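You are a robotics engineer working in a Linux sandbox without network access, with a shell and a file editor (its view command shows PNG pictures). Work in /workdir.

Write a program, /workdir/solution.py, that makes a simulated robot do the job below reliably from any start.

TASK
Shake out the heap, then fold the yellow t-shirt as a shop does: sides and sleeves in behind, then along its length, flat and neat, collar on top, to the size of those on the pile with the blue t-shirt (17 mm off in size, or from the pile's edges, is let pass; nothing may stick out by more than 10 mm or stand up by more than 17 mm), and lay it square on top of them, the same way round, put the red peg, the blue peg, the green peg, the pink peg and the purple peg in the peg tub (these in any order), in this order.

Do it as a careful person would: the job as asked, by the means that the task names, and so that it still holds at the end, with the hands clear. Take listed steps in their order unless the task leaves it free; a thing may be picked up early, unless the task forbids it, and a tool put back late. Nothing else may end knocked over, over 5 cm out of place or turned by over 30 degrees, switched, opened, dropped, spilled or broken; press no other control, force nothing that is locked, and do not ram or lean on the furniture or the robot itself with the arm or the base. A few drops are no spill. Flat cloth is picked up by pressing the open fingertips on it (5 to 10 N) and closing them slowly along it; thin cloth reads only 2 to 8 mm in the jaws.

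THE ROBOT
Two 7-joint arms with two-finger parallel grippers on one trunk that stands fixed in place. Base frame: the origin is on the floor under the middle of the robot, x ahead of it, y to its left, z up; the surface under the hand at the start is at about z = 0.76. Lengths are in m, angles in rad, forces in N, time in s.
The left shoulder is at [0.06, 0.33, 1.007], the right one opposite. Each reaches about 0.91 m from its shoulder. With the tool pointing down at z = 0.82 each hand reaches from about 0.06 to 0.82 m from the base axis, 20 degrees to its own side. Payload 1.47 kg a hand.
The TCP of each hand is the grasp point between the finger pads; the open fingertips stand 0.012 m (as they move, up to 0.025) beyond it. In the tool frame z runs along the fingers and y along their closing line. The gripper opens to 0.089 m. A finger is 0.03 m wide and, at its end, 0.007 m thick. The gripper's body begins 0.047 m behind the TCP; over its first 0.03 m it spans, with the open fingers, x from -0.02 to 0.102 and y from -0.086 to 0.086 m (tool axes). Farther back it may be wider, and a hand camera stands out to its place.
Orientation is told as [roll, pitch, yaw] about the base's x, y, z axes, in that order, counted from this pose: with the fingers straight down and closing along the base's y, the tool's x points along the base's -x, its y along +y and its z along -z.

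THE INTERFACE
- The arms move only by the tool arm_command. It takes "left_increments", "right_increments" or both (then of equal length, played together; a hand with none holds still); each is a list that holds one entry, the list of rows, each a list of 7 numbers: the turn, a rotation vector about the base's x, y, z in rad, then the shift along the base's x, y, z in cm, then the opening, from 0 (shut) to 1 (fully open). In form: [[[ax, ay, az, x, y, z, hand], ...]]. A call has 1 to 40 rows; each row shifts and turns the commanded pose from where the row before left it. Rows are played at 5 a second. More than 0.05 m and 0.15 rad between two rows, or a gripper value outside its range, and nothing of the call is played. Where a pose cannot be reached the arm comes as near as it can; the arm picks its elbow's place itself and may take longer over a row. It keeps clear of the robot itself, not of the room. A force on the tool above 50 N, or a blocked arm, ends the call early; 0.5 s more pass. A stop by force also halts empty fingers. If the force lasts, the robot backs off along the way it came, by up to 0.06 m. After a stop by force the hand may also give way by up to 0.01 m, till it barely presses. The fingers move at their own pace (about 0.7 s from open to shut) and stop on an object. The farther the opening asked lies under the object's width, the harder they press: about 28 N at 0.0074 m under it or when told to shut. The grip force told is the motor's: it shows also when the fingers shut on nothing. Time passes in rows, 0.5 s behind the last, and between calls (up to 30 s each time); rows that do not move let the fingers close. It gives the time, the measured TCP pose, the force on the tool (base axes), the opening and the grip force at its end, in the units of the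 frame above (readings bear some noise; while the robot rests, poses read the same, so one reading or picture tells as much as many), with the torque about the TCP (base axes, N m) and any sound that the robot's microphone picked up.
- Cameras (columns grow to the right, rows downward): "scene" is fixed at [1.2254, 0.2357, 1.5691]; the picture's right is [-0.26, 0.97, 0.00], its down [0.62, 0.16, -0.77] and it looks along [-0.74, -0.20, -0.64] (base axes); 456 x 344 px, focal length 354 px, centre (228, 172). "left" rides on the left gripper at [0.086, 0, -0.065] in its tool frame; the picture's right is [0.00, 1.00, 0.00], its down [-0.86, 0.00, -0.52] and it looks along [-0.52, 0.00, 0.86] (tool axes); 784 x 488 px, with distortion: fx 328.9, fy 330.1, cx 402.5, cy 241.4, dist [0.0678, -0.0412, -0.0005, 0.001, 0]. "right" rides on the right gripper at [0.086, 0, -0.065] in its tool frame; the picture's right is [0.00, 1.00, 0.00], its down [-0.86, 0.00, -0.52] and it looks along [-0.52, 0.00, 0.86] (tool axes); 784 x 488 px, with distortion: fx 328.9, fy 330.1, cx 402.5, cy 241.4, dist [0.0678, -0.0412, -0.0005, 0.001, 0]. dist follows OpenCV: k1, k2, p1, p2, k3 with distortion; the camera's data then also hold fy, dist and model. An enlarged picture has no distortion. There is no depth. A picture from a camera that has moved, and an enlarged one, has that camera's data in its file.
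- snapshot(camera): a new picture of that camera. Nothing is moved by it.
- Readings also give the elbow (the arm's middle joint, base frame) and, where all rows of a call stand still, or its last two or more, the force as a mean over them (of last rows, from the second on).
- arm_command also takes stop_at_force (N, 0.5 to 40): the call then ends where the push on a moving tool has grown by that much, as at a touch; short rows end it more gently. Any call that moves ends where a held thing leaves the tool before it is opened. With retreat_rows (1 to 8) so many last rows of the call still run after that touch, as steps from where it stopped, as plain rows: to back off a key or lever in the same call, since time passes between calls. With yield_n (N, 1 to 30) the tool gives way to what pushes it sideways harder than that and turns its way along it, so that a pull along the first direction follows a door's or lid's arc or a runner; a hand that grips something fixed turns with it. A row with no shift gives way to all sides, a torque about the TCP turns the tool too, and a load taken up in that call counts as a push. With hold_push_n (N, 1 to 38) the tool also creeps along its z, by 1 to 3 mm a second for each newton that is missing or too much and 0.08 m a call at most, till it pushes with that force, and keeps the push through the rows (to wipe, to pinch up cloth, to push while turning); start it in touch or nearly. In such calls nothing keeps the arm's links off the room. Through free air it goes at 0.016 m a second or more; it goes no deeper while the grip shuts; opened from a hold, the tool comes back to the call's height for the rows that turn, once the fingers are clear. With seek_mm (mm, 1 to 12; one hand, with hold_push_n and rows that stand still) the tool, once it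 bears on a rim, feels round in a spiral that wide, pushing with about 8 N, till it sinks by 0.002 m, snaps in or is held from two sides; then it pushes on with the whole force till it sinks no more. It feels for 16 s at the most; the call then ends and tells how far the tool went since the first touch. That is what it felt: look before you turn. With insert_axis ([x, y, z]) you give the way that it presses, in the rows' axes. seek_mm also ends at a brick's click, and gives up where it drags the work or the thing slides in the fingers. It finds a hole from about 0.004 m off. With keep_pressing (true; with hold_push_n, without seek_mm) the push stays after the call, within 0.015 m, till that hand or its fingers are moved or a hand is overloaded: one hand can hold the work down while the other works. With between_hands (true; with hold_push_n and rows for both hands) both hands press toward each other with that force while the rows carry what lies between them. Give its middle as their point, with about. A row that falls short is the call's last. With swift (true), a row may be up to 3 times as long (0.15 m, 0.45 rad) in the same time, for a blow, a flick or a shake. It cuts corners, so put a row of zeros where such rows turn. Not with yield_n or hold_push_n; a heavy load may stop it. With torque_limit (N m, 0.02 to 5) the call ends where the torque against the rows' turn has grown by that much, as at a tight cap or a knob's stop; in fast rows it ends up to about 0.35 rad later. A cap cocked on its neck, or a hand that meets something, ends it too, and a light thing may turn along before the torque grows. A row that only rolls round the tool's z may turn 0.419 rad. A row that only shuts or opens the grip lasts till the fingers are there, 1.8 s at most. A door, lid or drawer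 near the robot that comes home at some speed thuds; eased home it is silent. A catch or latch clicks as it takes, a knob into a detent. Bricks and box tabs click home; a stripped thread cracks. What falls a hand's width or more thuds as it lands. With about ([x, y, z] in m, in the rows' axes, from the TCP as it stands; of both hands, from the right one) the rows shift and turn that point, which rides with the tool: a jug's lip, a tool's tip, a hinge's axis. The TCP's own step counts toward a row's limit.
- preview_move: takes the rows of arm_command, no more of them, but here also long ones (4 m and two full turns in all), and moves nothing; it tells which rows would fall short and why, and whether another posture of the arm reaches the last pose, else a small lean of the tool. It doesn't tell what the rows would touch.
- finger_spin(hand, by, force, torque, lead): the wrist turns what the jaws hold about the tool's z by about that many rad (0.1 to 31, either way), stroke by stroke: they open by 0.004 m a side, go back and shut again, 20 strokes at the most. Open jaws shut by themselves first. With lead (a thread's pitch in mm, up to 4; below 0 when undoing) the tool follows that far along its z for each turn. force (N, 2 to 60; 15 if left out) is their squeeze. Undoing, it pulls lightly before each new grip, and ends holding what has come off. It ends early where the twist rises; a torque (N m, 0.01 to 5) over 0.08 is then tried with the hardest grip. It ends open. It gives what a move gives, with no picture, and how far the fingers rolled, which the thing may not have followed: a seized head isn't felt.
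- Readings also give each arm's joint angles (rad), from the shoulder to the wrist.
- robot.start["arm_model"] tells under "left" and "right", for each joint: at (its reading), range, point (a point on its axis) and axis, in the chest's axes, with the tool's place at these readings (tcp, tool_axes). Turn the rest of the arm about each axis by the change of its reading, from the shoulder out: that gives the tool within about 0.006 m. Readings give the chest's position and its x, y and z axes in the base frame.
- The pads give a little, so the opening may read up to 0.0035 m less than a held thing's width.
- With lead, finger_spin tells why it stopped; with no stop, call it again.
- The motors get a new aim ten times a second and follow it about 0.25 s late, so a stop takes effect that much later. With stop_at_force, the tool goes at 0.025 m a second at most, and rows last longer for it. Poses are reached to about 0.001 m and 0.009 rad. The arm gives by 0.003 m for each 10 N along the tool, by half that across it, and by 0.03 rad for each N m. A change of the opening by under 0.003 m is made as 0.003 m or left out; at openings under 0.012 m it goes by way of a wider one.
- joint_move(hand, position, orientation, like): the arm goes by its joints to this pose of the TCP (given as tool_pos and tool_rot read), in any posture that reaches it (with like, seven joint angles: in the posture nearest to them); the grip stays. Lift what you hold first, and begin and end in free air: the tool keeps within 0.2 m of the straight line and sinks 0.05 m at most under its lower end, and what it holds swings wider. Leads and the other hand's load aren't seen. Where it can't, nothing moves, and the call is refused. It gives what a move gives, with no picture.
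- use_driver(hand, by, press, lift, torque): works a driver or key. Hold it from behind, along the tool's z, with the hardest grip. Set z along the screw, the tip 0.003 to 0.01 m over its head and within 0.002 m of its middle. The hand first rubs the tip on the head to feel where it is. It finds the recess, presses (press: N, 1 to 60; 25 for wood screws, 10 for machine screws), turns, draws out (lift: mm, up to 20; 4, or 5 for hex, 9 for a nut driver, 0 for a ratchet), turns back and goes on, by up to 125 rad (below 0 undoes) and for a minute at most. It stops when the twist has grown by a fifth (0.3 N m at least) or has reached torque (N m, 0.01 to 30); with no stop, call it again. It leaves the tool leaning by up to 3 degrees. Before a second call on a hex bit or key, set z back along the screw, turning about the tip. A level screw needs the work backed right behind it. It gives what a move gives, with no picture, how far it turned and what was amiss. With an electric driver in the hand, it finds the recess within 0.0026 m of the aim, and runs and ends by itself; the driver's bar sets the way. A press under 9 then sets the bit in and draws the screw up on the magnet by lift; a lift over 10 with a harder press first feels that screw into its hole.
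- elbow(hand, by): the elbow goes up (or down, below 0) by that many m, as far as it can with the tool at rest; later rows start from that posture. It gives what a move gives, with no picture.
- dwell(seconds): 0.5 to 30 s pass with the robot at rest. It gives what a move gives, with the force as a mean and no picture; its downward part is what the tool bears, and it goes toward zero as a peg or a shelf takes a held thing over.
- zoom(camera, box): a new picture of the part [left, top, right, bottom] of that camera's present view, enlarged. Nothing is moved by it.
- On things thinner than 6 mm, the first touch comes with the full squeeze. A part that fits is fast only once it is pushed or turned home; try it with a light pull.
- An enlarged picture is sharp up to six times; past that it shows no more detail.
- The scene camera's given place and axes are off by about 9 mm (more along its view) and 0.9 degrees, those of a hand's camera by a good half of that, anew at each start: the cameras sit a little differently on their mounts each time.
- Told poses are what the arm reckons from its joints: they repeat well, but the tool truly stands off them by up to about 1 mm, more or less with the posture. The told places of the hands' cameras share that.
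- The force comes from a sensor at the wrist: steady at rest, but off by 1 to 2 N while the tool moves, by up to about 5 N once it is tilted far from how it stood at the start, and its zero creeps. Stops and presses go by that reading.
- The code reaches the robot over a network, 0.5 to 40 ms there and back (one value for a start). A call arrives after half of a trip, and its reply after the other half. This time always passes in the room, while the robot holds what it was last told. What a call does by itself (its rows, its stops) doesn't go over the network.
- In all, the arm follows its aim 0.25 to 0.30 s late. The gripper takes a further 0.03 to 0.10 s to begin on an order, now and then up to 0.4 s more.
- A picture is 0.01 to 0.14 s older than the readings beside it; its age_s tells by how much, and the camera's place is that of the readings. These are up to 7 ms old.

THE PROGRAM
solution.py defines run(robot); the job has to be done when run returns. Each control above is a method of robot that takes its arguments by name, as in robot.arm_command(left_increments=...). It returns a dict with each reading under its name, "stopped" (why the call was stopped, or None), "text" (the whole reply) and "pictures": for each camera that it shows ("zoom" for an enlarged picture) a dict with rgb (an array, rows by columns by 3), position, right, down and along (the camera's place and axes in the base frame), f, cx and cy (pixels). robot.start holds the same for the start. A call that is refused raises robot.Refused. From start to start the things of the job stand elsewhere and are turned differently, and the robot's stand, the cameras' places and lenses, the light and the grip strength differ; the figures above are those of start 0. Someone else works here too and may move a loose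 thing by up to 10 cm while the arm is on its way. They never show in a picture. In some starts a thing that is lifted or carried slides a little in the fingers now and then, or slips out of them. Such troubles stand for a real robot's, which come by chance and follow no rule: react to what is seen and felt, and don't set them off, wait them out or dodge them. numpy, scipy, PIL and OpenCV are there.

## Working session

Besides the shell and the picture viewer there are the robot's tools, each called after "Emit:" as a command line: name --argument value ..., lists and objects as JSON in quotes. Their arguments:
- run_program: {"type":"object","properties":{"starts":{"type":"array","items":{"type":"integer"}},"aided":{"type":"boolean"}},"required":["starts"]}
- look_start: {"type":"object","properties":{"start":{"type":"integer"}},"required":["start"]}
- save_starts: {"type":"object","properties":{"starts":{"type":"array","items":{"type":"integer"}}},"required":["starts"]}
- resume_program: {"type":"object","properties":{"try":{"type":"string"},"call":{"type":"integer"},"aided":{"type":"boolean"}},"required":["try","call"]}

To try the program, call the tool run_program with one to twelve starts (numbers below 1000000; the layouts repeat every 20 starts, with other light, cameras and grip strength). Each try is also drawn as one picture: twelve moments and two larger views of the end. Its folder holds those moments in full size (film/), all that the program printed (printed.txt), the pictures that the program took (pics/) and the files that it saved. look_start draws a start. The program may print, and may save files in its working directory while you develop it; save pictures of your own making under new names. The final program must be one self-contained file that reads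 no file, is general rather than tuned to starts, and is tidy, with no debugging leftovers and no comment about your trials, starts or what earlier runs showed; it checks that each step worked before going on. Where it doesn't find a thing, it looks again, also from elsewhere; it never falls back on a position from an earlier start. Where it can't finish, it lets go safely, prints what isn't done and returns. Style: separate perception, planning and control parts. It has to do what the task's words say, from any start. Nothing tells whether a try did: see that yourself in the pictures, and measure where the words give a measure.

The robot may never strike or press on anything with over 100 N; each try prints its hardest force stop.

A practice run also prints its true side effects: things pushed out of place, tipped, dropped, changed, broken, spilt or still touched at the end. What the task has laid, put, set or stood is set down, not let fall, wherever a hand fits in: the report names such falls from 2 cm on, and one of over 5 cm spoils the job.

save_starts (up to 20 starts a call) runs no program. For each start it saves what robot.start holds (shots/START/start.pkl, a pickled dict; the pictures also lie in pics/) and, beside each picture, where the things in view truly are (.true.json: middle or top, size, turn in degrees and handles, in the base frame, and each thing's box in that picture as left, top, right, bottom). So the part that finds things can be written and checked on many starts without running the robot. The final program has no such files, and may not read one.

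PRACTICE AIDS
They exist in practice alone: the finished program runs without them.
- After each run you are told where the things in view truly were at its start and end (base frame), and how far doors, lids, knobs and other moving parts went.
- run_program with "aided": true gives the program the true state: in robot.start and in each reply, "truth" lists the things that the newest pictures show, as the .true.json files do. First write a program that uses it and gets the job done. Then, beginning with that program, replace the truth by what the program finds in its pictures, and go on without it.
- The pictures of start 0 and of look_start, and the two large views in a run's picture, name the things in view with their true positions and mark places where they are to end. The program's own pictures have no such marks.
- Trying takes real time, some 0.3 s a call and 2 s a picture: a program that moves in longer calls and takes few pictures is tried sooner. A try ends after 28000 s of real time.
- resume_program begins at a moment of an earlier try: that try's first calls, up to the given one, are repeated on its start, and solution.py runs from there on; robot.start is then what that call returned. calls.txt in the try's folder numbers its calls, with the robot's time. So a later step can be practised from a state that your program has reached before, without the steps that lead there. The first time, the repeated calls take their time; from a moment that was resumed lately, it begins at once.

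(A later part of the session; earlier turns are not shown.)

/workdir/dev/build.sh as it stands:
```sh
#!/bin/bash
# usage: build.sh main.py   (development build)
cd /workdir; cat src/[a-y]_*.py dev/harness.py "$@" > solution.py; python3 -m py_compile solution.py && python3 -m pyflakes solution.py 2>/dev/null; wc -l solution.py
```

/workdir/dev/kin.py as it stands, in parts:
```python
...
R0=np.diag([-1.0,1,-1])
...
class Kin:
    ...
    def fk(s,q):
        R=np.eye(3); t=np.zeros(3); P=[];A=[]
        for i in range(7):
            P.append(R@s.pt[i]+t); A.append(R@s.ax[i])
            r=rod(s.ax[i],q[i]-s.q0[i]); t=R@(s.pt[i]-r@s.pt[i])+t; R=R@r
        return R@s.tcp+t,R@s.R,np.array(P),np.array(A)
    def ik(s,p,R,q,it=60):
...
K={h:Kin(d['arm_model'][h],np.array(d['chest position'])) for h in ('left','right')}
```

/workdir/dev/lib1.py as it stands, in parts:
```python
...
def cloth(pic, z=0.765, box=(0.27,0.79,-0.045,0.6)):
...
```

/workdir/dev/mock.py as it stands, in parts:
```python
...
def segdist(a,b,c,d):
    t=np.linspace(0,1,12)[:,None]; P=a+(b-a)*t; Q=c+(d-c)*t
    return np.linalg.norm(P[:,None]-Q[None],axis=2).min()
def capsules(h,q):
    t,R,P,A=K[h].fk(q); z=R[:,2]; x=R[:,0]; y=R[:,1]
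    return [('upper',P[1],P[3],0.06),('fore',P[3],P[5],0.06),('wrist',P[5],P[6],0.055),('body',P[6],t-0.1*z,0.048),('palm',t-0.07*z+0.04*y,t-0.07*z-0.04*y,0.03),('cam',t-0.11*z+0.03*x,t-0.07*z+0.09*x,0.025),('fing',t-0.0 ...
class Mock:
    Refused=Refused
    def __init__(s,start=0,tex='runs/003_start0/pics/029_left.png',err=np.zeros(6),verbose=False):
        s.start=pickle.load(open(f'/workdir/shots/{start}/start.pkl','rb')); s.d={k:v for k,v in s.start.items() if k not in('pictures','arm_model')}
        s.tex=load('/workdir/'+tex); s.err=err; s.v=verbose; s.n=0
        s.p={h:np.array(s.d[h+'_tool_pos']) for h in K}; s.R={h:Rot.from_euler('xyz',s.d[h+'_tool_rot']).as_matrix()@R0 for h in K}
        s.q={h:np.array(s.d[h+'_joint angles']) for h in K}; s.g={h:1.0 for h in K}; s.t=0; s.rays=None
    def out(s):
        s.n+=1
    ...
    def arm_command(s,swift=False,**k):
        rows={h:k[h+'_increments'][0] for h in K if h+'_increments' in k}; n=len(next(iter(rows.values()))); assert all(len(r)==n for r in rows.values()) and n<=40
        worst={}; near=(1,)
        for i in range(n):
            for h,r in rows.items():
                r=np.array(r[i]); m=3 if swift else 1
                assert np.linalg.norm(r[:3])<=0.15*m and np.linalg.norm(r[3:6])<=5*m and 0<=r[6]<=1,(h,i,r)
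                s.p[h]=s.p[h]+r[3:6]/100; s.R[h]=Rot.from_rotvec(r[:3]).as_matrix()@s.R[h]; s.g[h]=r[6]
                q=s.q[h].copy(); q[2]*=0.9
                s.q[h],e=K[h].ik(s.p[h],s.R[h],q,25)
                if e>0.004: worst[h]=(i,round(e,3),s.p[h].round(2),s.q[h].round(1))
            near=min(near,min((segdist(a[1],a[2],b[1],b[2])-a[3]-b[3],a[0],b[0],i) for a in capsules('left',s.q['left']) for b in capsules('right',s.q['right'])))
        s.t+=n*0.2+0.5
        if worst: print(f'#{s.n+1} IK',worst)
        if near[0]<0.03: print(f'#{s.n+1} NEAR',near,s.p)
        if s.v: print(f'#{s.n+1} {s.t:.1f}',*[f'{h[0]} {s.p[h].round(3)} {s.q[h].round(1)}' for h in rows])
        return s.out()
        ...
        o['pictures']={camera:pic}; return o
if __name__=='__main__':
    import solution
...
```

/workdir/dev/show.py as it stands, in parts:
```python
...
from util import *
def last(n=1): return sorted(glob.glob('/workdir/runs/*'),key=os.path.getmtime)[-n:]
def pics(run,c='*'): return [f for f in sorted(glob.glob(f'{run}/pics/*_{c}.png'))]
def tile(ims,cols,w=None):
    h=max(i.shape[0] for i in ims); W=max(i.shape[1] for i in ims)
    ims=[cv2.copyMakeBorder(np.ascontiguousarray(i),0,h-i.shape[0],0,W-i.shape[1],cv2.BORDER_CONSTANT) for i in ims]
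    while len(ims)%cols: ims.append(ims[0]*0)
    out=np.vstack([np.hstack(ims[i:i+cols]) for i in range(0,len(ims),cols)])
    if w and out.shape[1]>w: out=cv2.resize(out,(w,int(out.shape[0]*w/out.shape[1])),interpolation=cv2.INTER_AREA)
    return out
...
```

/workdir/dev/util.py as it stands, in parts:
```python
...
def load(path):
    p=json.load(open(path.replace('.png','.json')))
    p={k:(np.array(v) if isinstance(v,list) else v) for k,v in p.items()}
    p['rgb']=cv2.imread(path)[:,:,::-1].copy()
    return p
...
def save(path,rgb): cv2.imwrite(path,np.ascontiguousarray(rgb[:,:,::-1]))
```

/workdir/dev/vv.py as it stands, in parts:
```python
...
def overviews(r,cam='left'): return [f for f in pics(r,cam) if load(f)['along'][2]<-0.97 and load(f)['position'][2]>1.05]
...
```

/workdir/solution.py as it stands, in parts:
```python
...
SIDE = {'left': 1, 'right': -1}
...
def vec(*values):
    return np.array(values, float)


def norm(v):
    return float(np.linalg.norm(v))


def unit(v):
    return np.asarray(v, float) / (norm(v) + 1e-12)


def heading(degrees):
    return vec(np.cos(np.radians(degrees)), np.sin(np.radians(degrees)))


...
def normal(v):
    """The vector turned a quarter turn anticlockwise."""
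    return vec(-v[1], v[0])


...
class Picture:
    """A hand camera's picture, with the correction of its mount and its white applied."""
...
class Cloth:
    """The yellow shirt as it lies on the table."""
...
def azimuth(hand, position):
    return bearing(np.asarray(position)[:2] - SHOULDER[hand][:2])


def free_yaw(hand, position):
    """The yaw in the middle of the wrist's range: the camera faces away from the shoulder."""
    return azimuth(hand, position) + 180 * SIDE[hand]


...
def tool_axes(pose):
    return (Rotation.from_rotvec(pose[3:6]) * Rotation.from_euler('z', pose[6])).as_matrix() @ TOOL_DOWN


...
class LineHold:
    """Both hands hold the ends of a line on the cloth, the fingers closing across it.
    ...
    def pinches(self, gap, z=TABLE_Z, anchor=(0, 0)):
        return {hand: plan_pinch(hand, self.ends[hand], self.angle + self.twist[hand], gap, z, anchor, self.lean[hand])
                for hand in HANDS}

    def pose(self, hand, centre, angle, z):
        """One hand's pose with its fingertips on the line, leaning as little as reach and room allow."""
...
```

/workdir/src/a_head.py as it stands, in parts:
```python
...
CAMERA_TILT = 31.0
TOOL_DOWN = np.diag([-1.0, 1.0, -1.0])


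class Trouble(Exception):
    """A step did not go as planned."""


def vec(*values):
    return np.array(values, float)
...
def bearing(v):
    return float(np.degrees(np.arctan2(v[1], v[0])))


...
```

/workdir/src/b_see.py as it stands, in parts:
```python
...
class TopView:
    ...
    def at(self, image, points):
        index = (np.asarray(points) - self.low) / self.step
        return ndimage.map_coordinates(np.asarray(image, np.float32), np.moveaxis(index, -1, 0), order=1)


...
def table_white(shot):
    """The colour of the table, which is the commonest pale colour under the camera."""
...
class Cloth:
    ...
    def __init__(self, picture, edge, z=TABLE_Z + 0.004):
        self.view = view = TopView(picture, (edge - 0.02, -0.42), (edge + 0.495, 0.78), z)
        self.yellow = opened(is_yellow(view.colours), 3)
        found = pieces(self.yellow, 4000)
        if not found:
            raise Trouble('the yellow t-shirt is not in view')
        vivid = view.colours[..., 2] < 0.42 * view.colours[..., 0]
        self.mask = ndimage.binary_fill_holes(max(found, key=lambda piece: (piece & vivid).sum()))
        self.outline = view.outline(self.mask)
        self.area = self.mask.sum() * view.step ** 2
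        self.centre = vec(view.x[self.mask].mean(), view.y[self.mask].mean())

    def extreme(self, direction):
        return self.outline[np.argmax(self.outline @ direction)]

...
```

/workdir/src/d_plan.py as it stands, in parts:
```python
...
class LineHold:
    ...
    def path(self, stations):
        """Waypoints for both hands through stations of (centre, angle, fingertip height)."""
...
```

View /tmp/a.png

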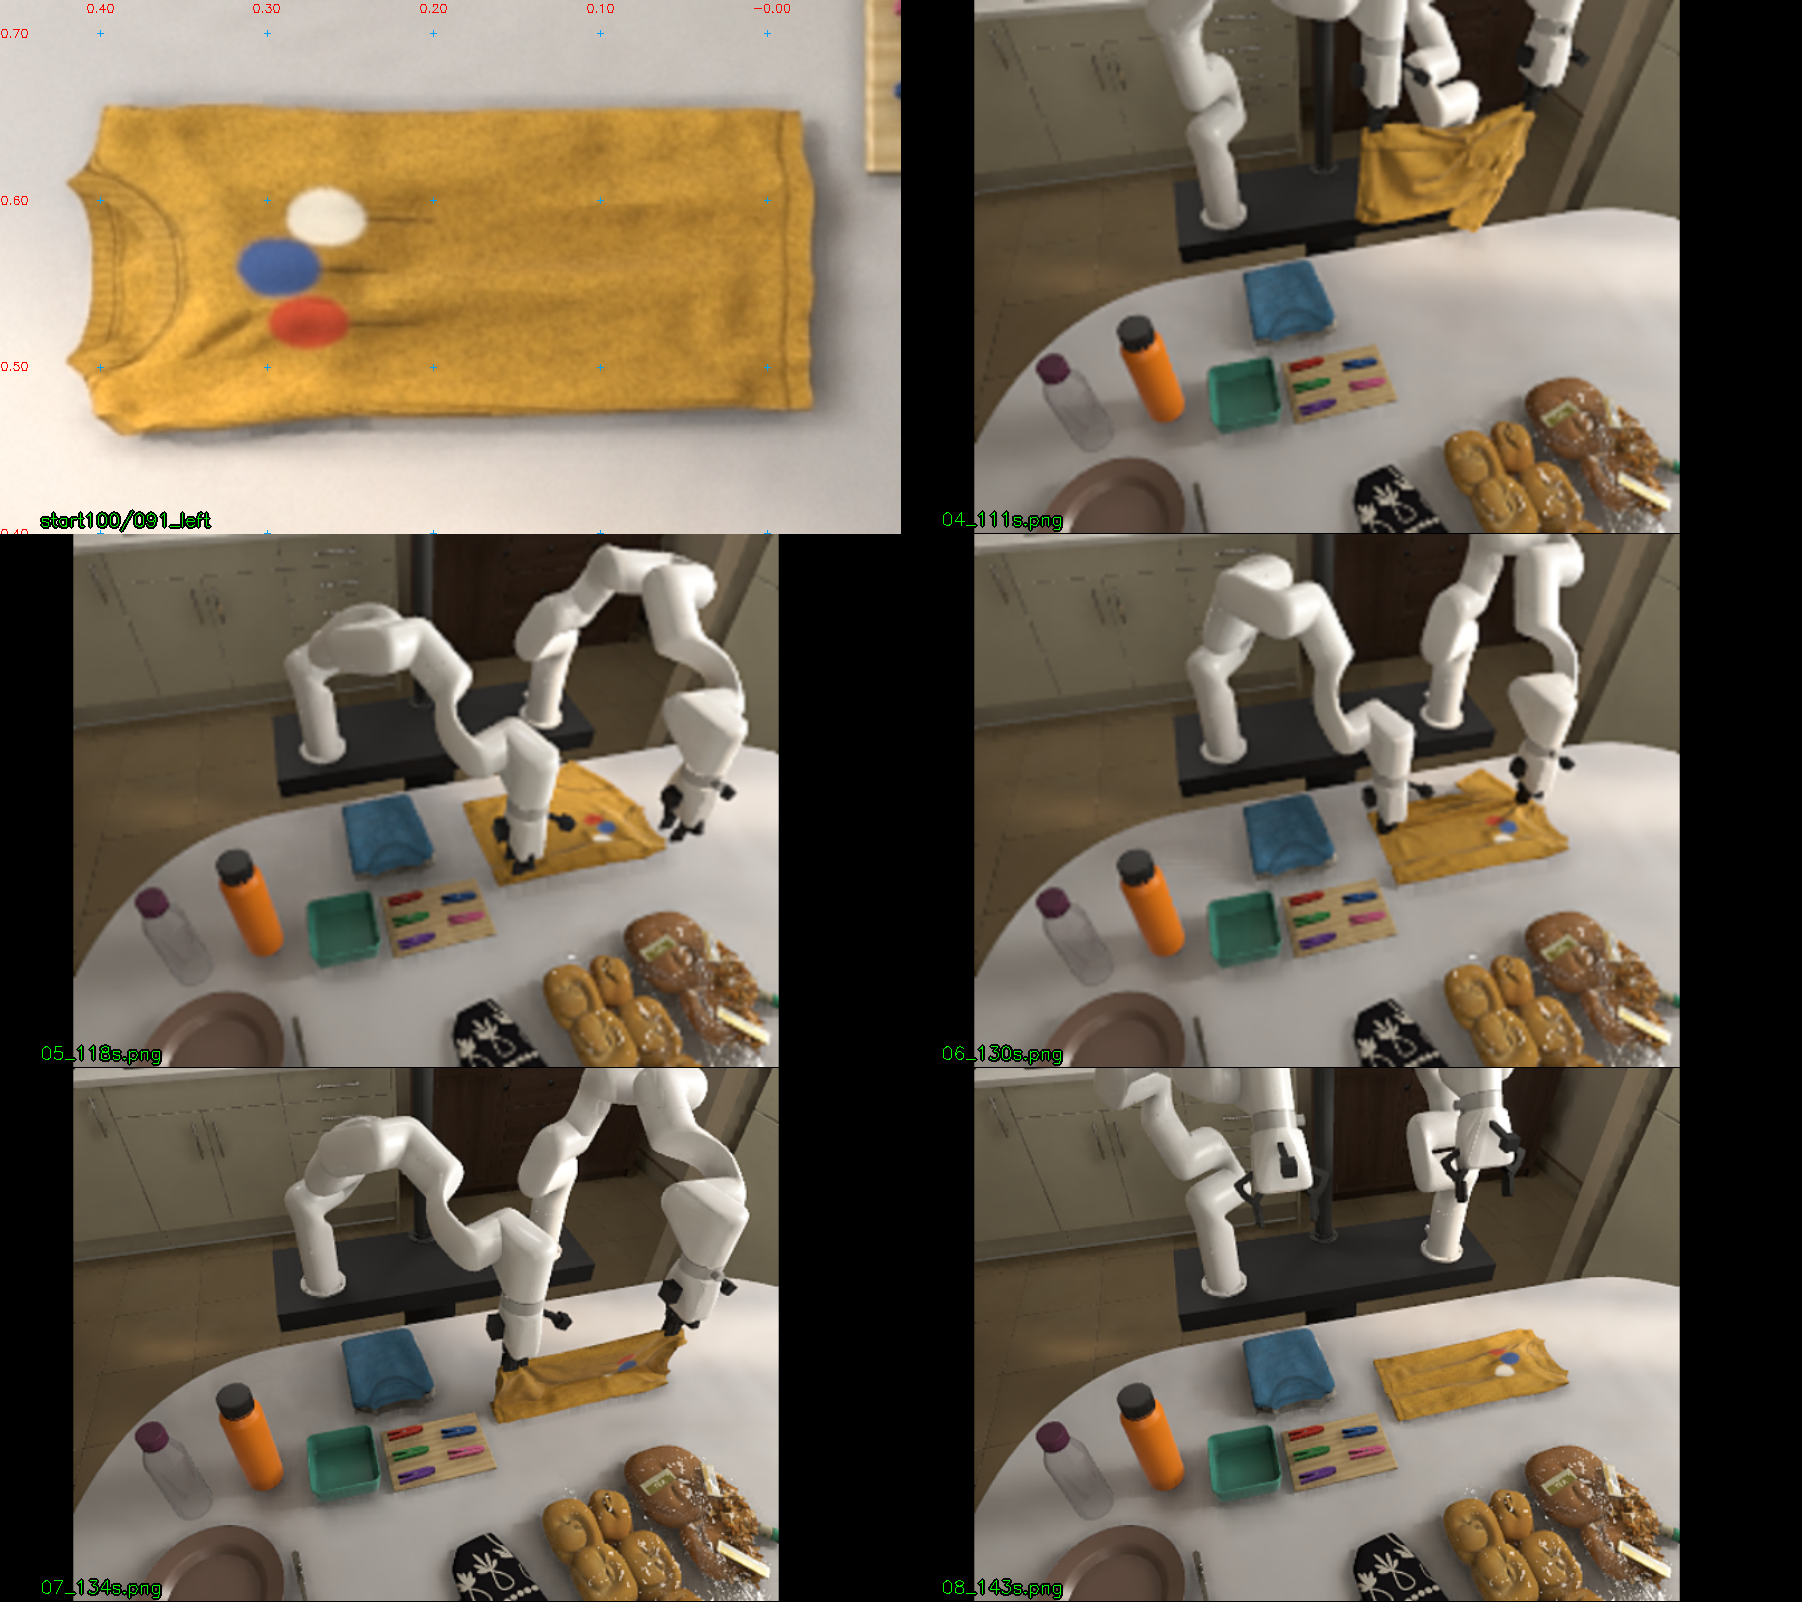

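```bash
cd /workdir; cat dev/kin.py; cat > /tmp/g.py <<'E'
import sys; sys.path.insert(0,'/workdir/dev'); sys.path.insert(0,'/workdir')
from mock import *
q,e=K['left'].ik(np.array([0.55,0.33,0.79]),Rot.from_euler('z',np.pi).as_matrix()@R0,np.array([0,0.3,0,2,0,0.7,0.]))
t,R,P,A=K['left'].fk(q); print(q.round(2),t); print(np.round(P,3)); print(np.round(A,2))
E
python3 /tmp/g.py
```

```text
import numpy as np, pickle
from scipy.spatial.transform import Rotation as Rot
R0=np.diag([-1.0,1,-1])
def rot(roll=0,pitch=0,yaw=0): return Rot.from_euler('xyz',[roll,pitch,yaw],degrees=True).as_matrix()@R0
def rod(a,t):
    K=np.array([[0,-a[2],a[1]],[a[2],0,-a[0]],[-a[1],a[0],0]])
    return np.eye(3)+np.sin(t)*K+(1-np.cos(t))*K@K
class Kin:
    def __init__(s,m,chest):
        s.q0=np.array(m['at']); s.rng=np.array(m['range']); s.pt=np.array(m['point'])+chest
        s.ax=np.array(m['axis']); s.ax/=np.linalg.norm(s.ax,axis=1)[:,None]
        s.tcp=np.array(m['tcp'])+chest; s.R=Rot.from_matrix(np.array(m['tool_axes']).T).as_matrix()
    def fk(s,q):
        R=np.eye(3); t=np.zeros(3); P=[];A=[]
        for i in range(7):
            P.append(R@s.pt[i]+t); A.append(R@s.ax[i])
            r=rod(s.ax[i],q[i]-s.q0[i]); t=R@(s.pt[i]-r@s.pt[i])+t; R=R@r
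        return R@s.tcp+t,R@s.R,np.array(P),np.array(A)
    def ik(s,p,R,q,it=60):
        q=np.array(q,float)
        for _ in range(it):
            t,Rt,P,A=s.fk(q)
            e=np.r_[p-t,0.3*Rot.from_matrix(R@Rt.T).as_rotvec()]
            if np.linalg.norm(e)<2e-4: break
            J=np.vstack([np.cross(A,t-P).T,0.3*A.T])
            dq=J.T@np.linalg.solve(J@J.T+1e-3*np.eye(6),e)
            dq*=min(1,0.4/np.abs(dq).max())
            q=np.clip(q+dq,s.rng[:,0],s.rng[:,1])
        return q,np.linalg.norm(e)
d=pickle.load(open('/workdir/shots/0/start.pkl','rb'))
K={h:Kin(d['arm_model'][h],np.array(d['chest position'])) for h in ('left','right')}
[-0.    0.34 -0.    2.16  0.    0.64 -0.  ] [0.54981209 0.33       0.7900035 ]
[[0.06  0.33  1.007]
 [0.06  0.33  1.007]
 [0.158 0.33  1.283]
 [0.207 0.33  1.266]
 [0.474 0.33  1.037]
 [0.474 0.33  1.037]
 [0.55  0.33  0.94 ]]
[[ 0.    0.   -1.  ]
 [-0.    1.    0.  ]
 [-0.33 -0.   -0.94]
 [-0.    1.    0.  ]
 [-0.6   0.    0.8 ]
 [-0.    1.   -0.  ]
 [-0.   -0.    1.  ]]
```

```bash
cd /workdir; python3 - <<'E'
s=open('dev/mock.py').read()
old=s[s.index("    return [('upper'"):s.index('class Mock')]
new="""    top=t-0.247*z
    return [('upper',P[1],P[3],0.06),('fore1',P[3],P[5]+0.22*A[4]*np.sign((P[3]-P[5])@A[4]),0.055),('fore',P[5]+0.22*A[4]*np.sign((P[3]-P[5])@A[4]),P[5],0.05),('wrist',P[5],top,0.045),('body',top,t-0.09*z,0.04),('palm',t-0.08*z+0.03*y,t-0.08*z-0.03*y,0.035),('cam',t-0.15*z+0.03*x,t-0.075*z+0.085*x,0.022),('fing',t-0.05*z,t+0.01*z,0.018)]
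"""
s=s.replace(old,new).replace("near[0]<0.03","near[0]<0.02")
open('dev/mock.py','w').write(s)
E
cat > /tmp/g.py <<'E'
import sys; sys.path.insert(0,'/workdir/dev'); sys.path.insert(0,'/workdir')
from mock import *
import solution as S
def solve(h,pose):
    az=np.radians(S.azimuth(h,pose)); q=np.array([-S.SIDE[h]*az,0.3,0,2,0,0.7,S.SIDE[h]*np.radians(np.degrees(pose[6])-S.free_yaw(h,pose))])
    for _ in range(8):
        q[2]*=0.5; q,e=K[h].ik(pose[:3],S.tool_axes(pose),q,30)
    return q,e
def clear(poses):
    qs={h:solve(h,p) for h,p in poses.items()}
    n=min((round(segdist(a[1],a[2],b[1],b[2])-a[3]-b[3],3),a[0],b[0]) for a in capsules('left',qs['left'][0]) for b in capsules('right',qs['right'][0]))
    return n,{h:(qs[h][0][4:].round(1),round(qs[h][1],3)) for h in qs}
for cls,alphas in ((1,(90,70,55,45)),(-1,(90,110,120,135))):
  for al in alphas:
    up=S.heading(al)*cls
    for c in (S.vec(0.505,0.17),S.vec(0.46,0.17)):
      for lean in (0,10,20):
        ends={'left':c+0.072*S.normal(up),'right':c-0.072*S.normal(up)}
        near=min(ends,key=lambda h:ends[h][0])
        hold=S.LineHold(ends,S.vec(0.36,-0.22),90,{h:lean*(h==near) for h in ends})
        hold.twist={'left':0 if near=='left' else 180,'right':-360 if near=='left' else -180}
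        P={h:p.pose for h,p in hold.pinches(0.05).items()}
        print(cls,al,c,lean,'tilts',[int(np.degrees(S.norm(p[3:6]))) for p in P.values()],*clear(P))
E
python3 /tmp/g.py | sed 's/np.float64//g; s/array//g'
```

```text
1 90 [0.505 0.17 ] 0 tilts [0, 3] ((-0.007), 'cam', 'body') {'left': (([0. , 0.5, 0.4]), (0.0)), 'right': (([-0. ,  1.1,  0.8]), (0.0))}
1 90 [0.505 0.17 ] 10 tilts [10, 3] ((0.009), 'cam', 'body') {'left': (([-0.2,  0.3,  0.6]), (0.0)), 'right': (([-0. ,  1.1,  0.8]), (0.0))}
1 90 [0.505 0.17 ] 20 tilts [20, 3] ((0.028), 'cam', 'body') {'left': (([-1. ,  0.1,  1.3]), (0.0)), 'right': (([-0. ,  1.1,  0.8]), (0.0))}
1 90 [0.46 0.17] 0 tilts [0, 0] ((-0.001), 'cam', 'body') {'left': (([0. , 0.5, 0.5]), (0.0)), 'right': (([-0. ,  1.1,  0.8]), (0.0))}
1 90 [0.46 0.17] 10 tilts [10, 0] ((0.015), 'cam', 'body') {'left': (([-0.3,  0.3,  0.7]), (0.0)), 'right': (([-0. ,  1.1,  0.8]), (0.0))}
1 90 [0.46 0.17] 20 tilts [20, 0] ((0.035), 'cam', 'body') {'left': (([-1.1,  0.1,  1.5]), (0.0)), 'right': (([-0. ,  1.1,  0.8]), (0.0))}
1 70 [0.505 0.17 ] 0 tilts [0, 0] ((-0.001), 'cam', 'body') {'left': (([ 0. ,  0.5, -0. ]), (0.0)), 'right': (([-0. ,  1.1,  1.1]), (0.0))}
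1 70 [0.505 0.17 ] 10 tilts [10, 0] ((0.015), 'cam', 'body') {'left': (([ 0. ,  0.2, -0. ]), (0.0)), 'right': (([-0. ,  1.1,  1.1]), (0.0))}
1 70 [0.505 0.17 ] 20 tilts [20, 0] ((0.035), 'cam', 'body') {'left': (([ 0. , -0.1, -0. ]), (0.0)), 'right': (([-0. ,  1.1,  1.1]), (0.0))}
1 70 [0.46 0.17] 0 tilts [0, 0] ((-0.001), 'cam', 'body') {'left': (([0. , 0.5, 0. ]), (0.0)), 'right': (([-0. ,  1. ,  1.1]), (0.0))}
1 70 [0.46 0.17] 10 tilts [10, 0] ((0.015), 'cam', 'body') {'left': (([-0. ,  0.2,  0.1]), (0.0)), 'right': (([-0. ,  1. ,  1.1]), (0.0))}
1 70 [0.46 0.17] 20 tilts [20, 0] ((0.035), 'cam', 'body') {'left': (([-0.1, -0.1,  0.1]), (0.0)), 'right': (([-0. ,  1. ,  1.1]), (0.0))}
1 55 [0.505 0.17 ] 0 tilts [0, 0] ((-0.001), 'cam', 'body') {'left': (([ 0. ,  0.5, -0.3]), (0.0)), 'right': (([-0. ,  1. ,  1.3]), (0.0))}
1 55 [0.505 0.17 ] 10 tilts [10, 0] ((0.015), 'cam', 'body') {'left': (([ 0.2,  0.3, -0.5]), (0.0)), 'right': (([-0. ,  1. ,  1.3]), (0.0))}
1 55 [0.505 0.17 ] 20 tilts [20, 0] ((0.035), 'cam', 'body') {'left': (([ 1. ,  0.1, -1.2]), (0.0)), 'right': (([-0. ,  1. ,  1.3]), (0.0))}
1 55 [0.46 0.17] 0 tilts [0, 0] ((-0.001), 'cam', 'body') {'left': (([ 0. ,  0.5, -0.3]), (0.0)), 'right': (([-0. ,  0.9,  1.4]), (0.0))}
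1 55 [0.46 0.17] 10 tilts [10, 0] ((0.015), 'cam', 'body') {'left': (([ 0.2,  0.2, -0.5]), (0.0)), 'right': (([-0. ,  0.9,  1.4]), (0.0))}
1 55 [0.46 0.17] 20 tilts [20, 0] ((0.035), 'cam', 'body') {'left': (([ 1.2,  0. , -1.3]), (0.0)), 'right': (([-0. ,  0.9,  1.4]), (0.0))}
1 45 [0.505 0.17 ] 0 tilts [0, 0] ((-0.001), 'cam', 'body') {'left': (([ 0. ,  0.5, -0.5]), (0.0)), 'right': (([-0. ,  1. ,  1.5]), (0.0))}
1 45 [0.505 0.17 ] 10 tilts [10, 0] ((0.015), 'cam', 'body') {'left': (([ 0.3,  0.3, -0.8]), (0.0)), 'right': (([-0. ,  1. ,  1.5]), (0.0))}
1 45 [0.505 0.17 ] 20 tilts [20, 0] ((0.035), 'cam', 'body') {'left': (([ 1. ,  0.2, -1.4]), (0.0)), 'right': (([-0. ,  1. ,  1.5]), (0.0))}
1 45 [0.46 0.17] 0 tilts [0, 0] ((-0.001), 'cam', 'body') {'left': (([ 0. ,  0.5, -0.5]), (0.0)), 'right': (([-0. ,  0.9,  1.6]), (0.0))}
1 45 [0.46 0.17] 10 tilts [10, 0] ((0.015), 'cam', 'body') {'left': (([ 0.3,  0.3, -0.8]), (0.0)), 'right': (([-0. ,  0.9,  1.6]), (0.0))}
1 45 [0.46 0.17] 20 tilts [20, 0] ((0.035), 'cam', 'body') {'left': (([ 1.1,  0.1, -1.5]), (0.0)), 'right': (([-0. ,  0.9,  1.6]), (0.0))}
-1 90 [0.505 0.17 ] 0 tilts [0, 0] ((-0.032), 'fore', 'wrist') {'left': (([0. , 0.7, 0.3]), (0.0)), 'right': (([-0. ,  0.9,  0.9]), (0.0))}
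-1 90 [0.505 0.17 ] 10 tilts [0, 10] ((0.005), 'fore', 'wrist') {'left': (([0. , 0.7, 0.3]), (0.0)), 'right': (([-0.2,  0.7,  1.1]), (0.0))}
-1 90 [0.505 0.17 ] 20 tilts [0, 20] ((0.035), 'body', 'cam') {'left': (([0. , 0.7, 0.3]), (0.0)), 'right': (([-0.5,  0.6,  1.4]), (0.0))}
-1 90 [0.46 0.17] 0 tilts [0, 0] ((-0.028), 'fore', 'wrist') {'left': (([0. , 0.6, 0.3]), (0.0)), 'right': (([-0. ,  0.8,  1. ]), (0.0))}
-1 90 [0.46 0.17] 10 tilts [0, 10] ((0.01), 'fore', 'wrist') {'left': (([0. , 0.6, 0.3]), (0.0)), 'right': (([-0.2,  0.7,  1.2]), (0.0))}
-1 90 [0.46 0.17] 20 tilts [0, 20] ((0.035), 'body', 'cam') {'left': (([0. , 0.6, 0.3]), (0.0)), 'right': (([-0.5,  0.6,  1.5]), (0.0))}
-1 110 [0.505 0.17 ] 0 tilts [0, 0] ((-0.006), 'fore', 'wrist') {'left': (([0. , 0.7, 0.6]), (0.0)), 'right': (([-0. ,  0.8,  0.6]), (0.0))}
-1 110 [0.505 0.17 ] 10 tilts [0, 10] ((0.015), 'body', 'cam') {'left': (([0. , 0.7, 0.6]), (0.0)), 'right': (([-0.2,  0.6,  0.7]), (0.0))}
-1 110 [0.505 0.17 ] 20 tilts [0, 20] ((0.035), 'body', 'cam') {'left': (([0. , 0.7, 0.6]), (0.0)), 'right': (([-0.4,  0.4,  1. ]), (0.0))}
-1 110 [0.46 0.17] 0 tilts [0, 0] ((-0.004), 'fore', 'wrist') {'left': (([0. , 0.6, 0.6]), (0.0)), 'right': (([-0. ,  0.8,  0.6]), (0.0))}
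-1 110 [0.46 0.17] 10 tilts [0, 10] ((0.015), 'body', 'cam') {'left': (([0. , 0.6, 0.6]), (0.0)), 'right': (([-0.2,  0.5,  0.8]), (0.0))}
-1 110 [0.46 0.17] 20 tilts [0, 20] ((0.035), 'body', 'cam') {'left': (([0. , 0.6, 0.6]), (0.0)), 'right': (([-0.5,  0.4,  1.1]), (0.0))}
-1 120 [0.505 0.17 ] 0 tilts [0, 0] ((-0.001), 'body', 'cam') {'left': (([0. , 0.7, 0.8]), (0.0)), 'right': (([-0. ,  0.8,  0.4]), (0.0))}
-1 120 [0.505 0.17 ] 10 tilts [0, 10] ((0.015), 'body', 'cam') {'left': (([0. , 0.7, 0.8]), (0.0)), 'right': (([-0.1,  0.5,  0.5]), (0.0))}
-1 120 [0.505 0.17 ] 20 tilts [0, 20] ((0.035), 'body', 'cam') {'left': (([0. , 0.7, 0.8]), (0.0)), 'right': (([-0.3,  0.3,  0.7]), (0.0))}
-1 120 [0.46 0.17] 0 tilts [0, 0] ((-0.001), 'body', 'cam') {'left': (([0. , 0.6, 0.8]), (0.0)), 'right': (([-0. ,  0.8,  0.4]), (0.0))}
-1 120 [0.46 0.17] 10 tilts [0, 10] ((0.015), 'body', 'cam') {'left': (([0. , 0.6, 0.8]), (0.0)), 'right': (([-0.1,  0.5,  0.6]), (0.0))}
-1 120 [0.46 0.17] 20 tilts [0, 20] ((0.035), 'body', 'cam') {'left': (([0. , 0.6, 0.8]), (0.0)), 'right': (([-0.4,  0.3,  0.8]), (0.0))}
-1 135 [0.505 0.17 ] 0 tilts [0, 0] ((-0.001), 'body', 'cam') {'left': (([0. , 0.6, 1. ]), (0.0)), 'right': (([-0. ,  0.8,  0.1]), (0.0))}
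-1 135 [0.505 0.17 ] 10 tilts [0, 10] ((0.015), 'body', 'cam') {'left': (([0. , 0.6, 1. ]), (0.0)), 'right': (([-0. ,  0.5,  0.1]), (0.0))}
-1 135 [0.505 0.17 ] 20 tilts [0, 20] ((0.035), 'body', 'cam') {'left': (([0. , 0.6, 1. ]), (0.0)), 'right': (([-0.1,  0.2,  0.1]), (0.0))}
-1 135 [0.46 0.17] 0 tilts [0, 0] ((-0.001), 'body', 'cam') {'left': (([0. , 0.6, 1. ]), (0.0)), 'right': (([-0. ,  0.8,  0.1]), (0.0))}
-1 135 [0.46 0.17] 10 tilts [0, 10] ((0.015), 'body', 'cam') {'left': (([0. , 0.6, 1. ]), (0.0)), 'right': (([-0. ,  0.5,  0.2]), (0.0))}
-1 135 [0.46 0.17] 20 tilts [0, 20] ((0.035), 'body', 'cam') {'left': (([0. , 0.6, 1. ]), (0.0)), 'right': (([-0.1,  0.2,  0.3]), (0.0))}
```

```bash
cd /workdir; python3 - <<'E'
import sys; sys.path.insert(0,'/workdir')
from dev.show import *
import solution as S
p=load('runs/015_start100/pics/077_left.png')
pic=S.Picture(p,np.array([-0.0037,0.0054,0.0113,-0.001,0.0119,0.0059]),np.array([199,191,184.]))
c=S.Cloth(pic,0.30)
o=c.outline
n1=o[np.argmax(o[:,1]-100*(o[:,0]>0.56))]; n2=o[np.argmax(o[:,1]-100*(o[:,0]<0.56))]
print(n1,n2,np.linalg.norm(n1-n2))
org=(n1+n2)/2; ac=S.unit(n1-n2); dn=S.normal(ac)
if dn[1]>0: dn=-dn
st=np.c_[(o-org)@dn,(o-org)@ac]
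k=np.argmin(np.linalg.norm(st-[0,-0.054],axis=1))
st=np.roll(st,-k,0)
print((st[:420:7]*1000).round().astype(int).tolist()); print((st[420:1100:30]*1000).round().astype(int).tolist())
E
```

```text
[0.503 0.412] [0.609 0.406] 0.10616967551989596
[[0, -53], [4, -46], [9, -40], [11, -33], [13, -26], [14, -19], [15, -12], [16, -5], [15, 2], [15, 9], [14, 16], [13, 23], [12, 30], [9, 38], [7, 45], [1, 52], [5, 59], [10, 66], [13, 72], [16, 79], [18, 86], [21, 93], [24, 100], [27, 107], [29, 114], [32, 120], [35, 127], [38, 134], [40, 141], [42, 148], [46, 155], [49, 161], [53, 168], [56, 175], [60, 182], [65, 189], [69, 195], [74, 202], [78, 209], [82, 216], [87, 222], [91, 229], [95, 236], [100, 243], [103, 250], [108, 254], [114, 253], [121, 249], [128, 244], [135, 240], [142, 235], [148, 231], [155, 228], [162, 223], [169, 220], [175, 215], [182, 212], [189, 209], [196, 203], [195, 196]]
[[193, 189], [194, 164], [224, 163], [253, 161], [283, 159], [313, 158], [343, 156], [373, 154], [403, 151], [433, 147], [441, 124], [439, 94], [437, 64], [434, 35], [431, 5], [428, -25], [428, -55], [426, -85], [421, -114], [391, -113], [361, -110], [331, -108], [302, -105]]
```

```bash
cd /workdir; cat > src/c_shirt.py <<'E'


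class Frame:
    """Coordinates on the shirt: s down from the middle between the neck points, t across."""

    def __init__(self, origin, down):
        self.origin, self.down, self.across = np.asarray(origin, float), unit(down), normal(unit(down))

    def at(self, s, t):
        return self.origin + np.multiply.outer(s, self.down) + np.multiply.outer(t, self.across)

    def of(self, points):
        offset = np.asarray(points) - self.origin
        return offset @ self.down, offset @ self.across


Collar = namedtuple('Collar', 'frame half_width neck_error shoulder_error')


def find_collar(cloth):
    """The stretch of the outline that best fits a neckline with a shoulder beside it.

    The errors are in metres; those of the shoulders are keyed by the sign of t.
    """
    share = np.linspace(-1, 1, 13)
    beyond = vec(0.006, 0.015, 0.03, 0.045, 0.06, 0.075, 0.09)
    fall = np.interp(beyond, (0, 0.015, 0.082, 0.132), (0, 0.012, 0.046, 0.075))
    probes = vec(-0.004, 0.004)[:, None]

    def misfit(frame, half):
        def along(s, t):
            return (cloth.depth_at(frame.at(s + probes, t + 0 * probes)) - 0.85 * probes).ravel()
        return (along(0.015 * (1 - share ** 2), half * share),
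                {side: along(fall, side * (half + beyond)) for side in (1, -1)})

    def rms(values):
        return float(np.sqrt(np.mean(np.minimum(np.abs(values), 0.012) ** 2)))

    def cost(frame, half):
        neck, shoulders = misfit(frame, half)
        better, worse = sorted(rms(values) for values in shoulders.values())
        return 1.5 * rms(neck) + better + 0.15 * worse

    def frame_of(x):
        return Frame(x[:2], heading(np.degrees(x[2])))

    guesses = []
    outline = cloth.outline[::2]
    for i, first in enumerate(outline):
        ahead = np.roll(outline, -i, 0)[:110]
        last = ahead[np.argmax(np.linalg.norm(ahead - first, axis=1) >= 2 * NECK_HALF - 0.003)]
        if norm(last - first) > 0:
            x = vec(*(first + last) / 2, np.radians(bearing(normal(last - first))), NECK_HALF - 0.0015)
            guesses.append((cost(frame_of(x), x[3]), x))
    fits = []
    for _, x in sorted(guesses, key=lambda guess: guess[0])[:8]:
        def residuals(x):
            neck, shoulders = misfit(frame_of(x), x[3])
            return np.r_[1.5 * neck, shoulders[1], shoulders[-1], 0.7 * (x[3] - NECK_HALF)]
        x = least_squares(residuals, x, loss='cauchy', f_scale=0.002, x_scale=(0.01, 0.01, 0.1, 0.01), max_nfev=15).x
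        fits.append((cost(frame_of(x), x[3]), x))
    x = min(fits, key=lambda fit: fit[0])[1]
    neck, shoulders = misfit(frame_of(x), x[3])
    return Collar(frame_of(x), x[3], rms(neck), {side: rms(values) for side, values in shoulders.items()})
E
python3 - <<'E'
s=open('/workdir/src/b_see.py').read()
s=s.replace("""    def extreme(self, direction):""","""    def depth_at(self, points):
        \"\"\"How far points lie inside the outline; below zero outside it.\"\"\"
        return self.view.at(self.depth, points)

    def extreme(self, direction):""")
s=s.replace("""        self.area = self.mask.sum()""","""        self.depth = view.step * (ndimage.distance_transform_edt(self.mask) - ndimage.distance_transform_edt(~self.mask))
        self.area = self.mask.sum()""")
s=s.replace("ndimage.map_coordinates(np.asarray(image, np.float32), np.moveaxis(index, -1, 0), order=1)","ndimage.map_coordinates(image, np.moveaxis(index, -1, 0), order=1, mode='nearest')")
open('/workdir/src/b_see.py','w').write(s)
s=open('/workdir/src/a_head.py').read()
s=s.replace("""TOOL_DOWN = np.diag([-1.0, 1.0, -1.0])
""","""TOOL_DOWN = np.diag([-1.0, 1.0, -1.0])

# The cut of the t-shirt.
NECK_HALF = 0.053
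BODY_HALF = 0.157
BODY_LENGTH = 0.43
SLEEVE_REACH = 0.245
""")
open('/workdir/src/a_head.py','w').write(s)
E
dev/build.sh dev/y2.py
cat > dev/t_collar.py <<'E'
import sys,time; sys.path.insert(0,'/workdir')
from dev.vv import *
import solution as S
def cloth_of(f,edge=0.30):
    p=load(f); return S.Cloth(S.Picture(p,np.zeros(6),S.table_white(p)),edge)
def draw(c,k=0.55):
    im=np.clip(c.view.colours*200,0,255).astype(np.uint8).copy()
    return im
def px(c,p): q=(np.asarray(p)-c.view.low)/c.view.step; return (int(round(q[1])),int(round(q[0])))
def fin(c,im,txt,k=0.55,y=(-0.1,0.6)):
    a=int((y[0]-c.view.low[1])/c.view.step); b=int((y[1]-c.view.low[1])/c.view.step)
    im=cv2.resize(im[::-1,a:b][:,::-1],None,fx=k,fy=k,interpolation=cv2.INTER_AREA); im=np.ascontiguousarray(im)
    for i,t in enumerate(txt.split('\n')): cv2.putText(im,t,(3,14+14*i),0,0.45,(0,0,0),3); cv2.putText(im,t,(3,14+14*i),0,0.45,(0,255,0),1)
    return im
if __name__=='__main__':
    ims=[]
    for r in sorted(glob.glob('/workdir/runs/*')):
        for f in overviews(r)[(2 if '014' in r else 0):]:
            try: c=cloth_of(f,0.2 if '114' in r else 0.3)
            except Exception as e: print(f,e); continue
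            if c.area<0.04: continue
            t=time.time(); k=S.find_collar(c); t=time.time()-t
            im=draw(c)
            for a,b in (((0,-k.half_width),(0,k.half_width)),((0,0),(0.1,0))): cv2.line(im,px(c,k.frame.at(*a)),px(c,k.frame.at(*b)),(255,0,0),2)
            ims.append(fin(c,im,f"{r[-12:]}/{os.path.basename(f)[:3]} {t:.1f}s\nn{k.neck_error*1e3:.1f} s{k.shoulder_error[1]*1e3:.1f} {k.shoulder_error[-1]*1e3:.1f} h{k.half_width*1e3:.0f}",0.45))
    print(len(ims)); save('/tmp/a.png',tile(ims[-42:],6,1900))
E
python3 dev/t_collar.py
```

```text
840 solution.pyTraceback (most recent call last):
  File "/workdir/dev/t_collar.py", line 22, in <module>
    t=time.time(); k=S.find_collar(c); t=time.time()-t
                     ~~~~~~~~~~~~~^^^
  File "/workdir/solution.py", line 310, in find_collar
    guesses.append((cost(frame_of(x), x[3]), x))
                         ~~~~~~~~^^^
  File "/workdir/solution.py", line 301, in frame_of
    return Frame(x[:2], heading(np.degrees(x[2])))
TypeError: Frame.__init__() takes 2 positional arguments but 3 were given
```

View /tmp/a.png

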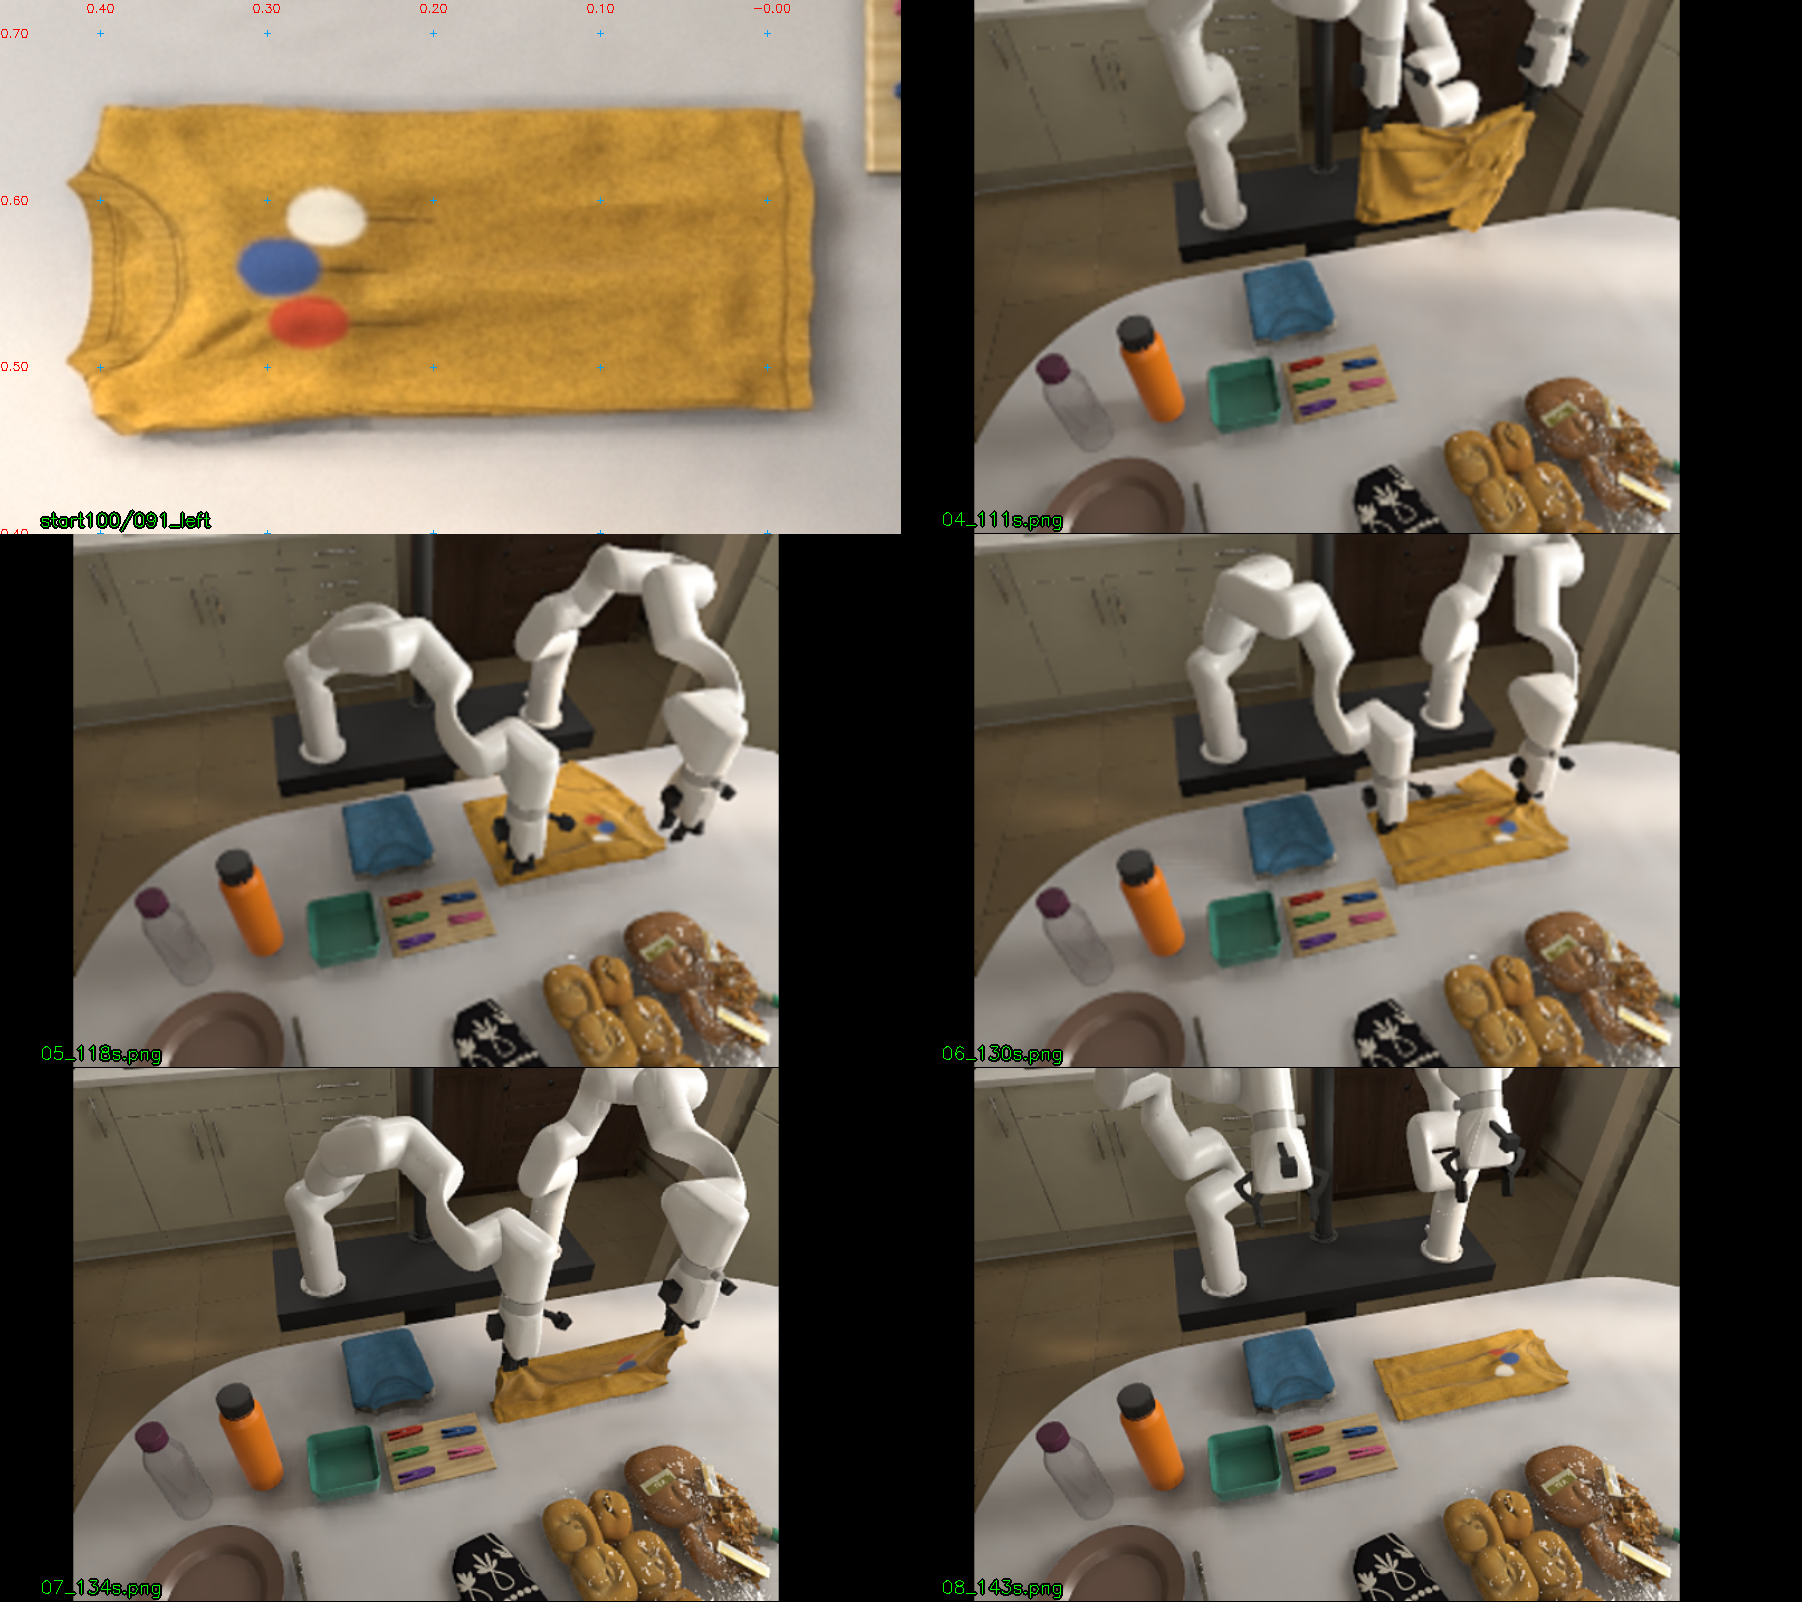

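```bash
cd /workdir; rm -f /tmp/a.png; dev/build.sh /dev/null; python3 dev/t_collar.py
```

```text
768 solution.py
/workdir/runs/005_start0/pics/073_left.png the yellow t-shirt is not in view
/workdir/runs/005_start0/pics/089_left.png the yellow t-shirt is not in view
/workdir/runs/005_start0/pics/093_left.png the yellow t-shirt is not in view
35
```

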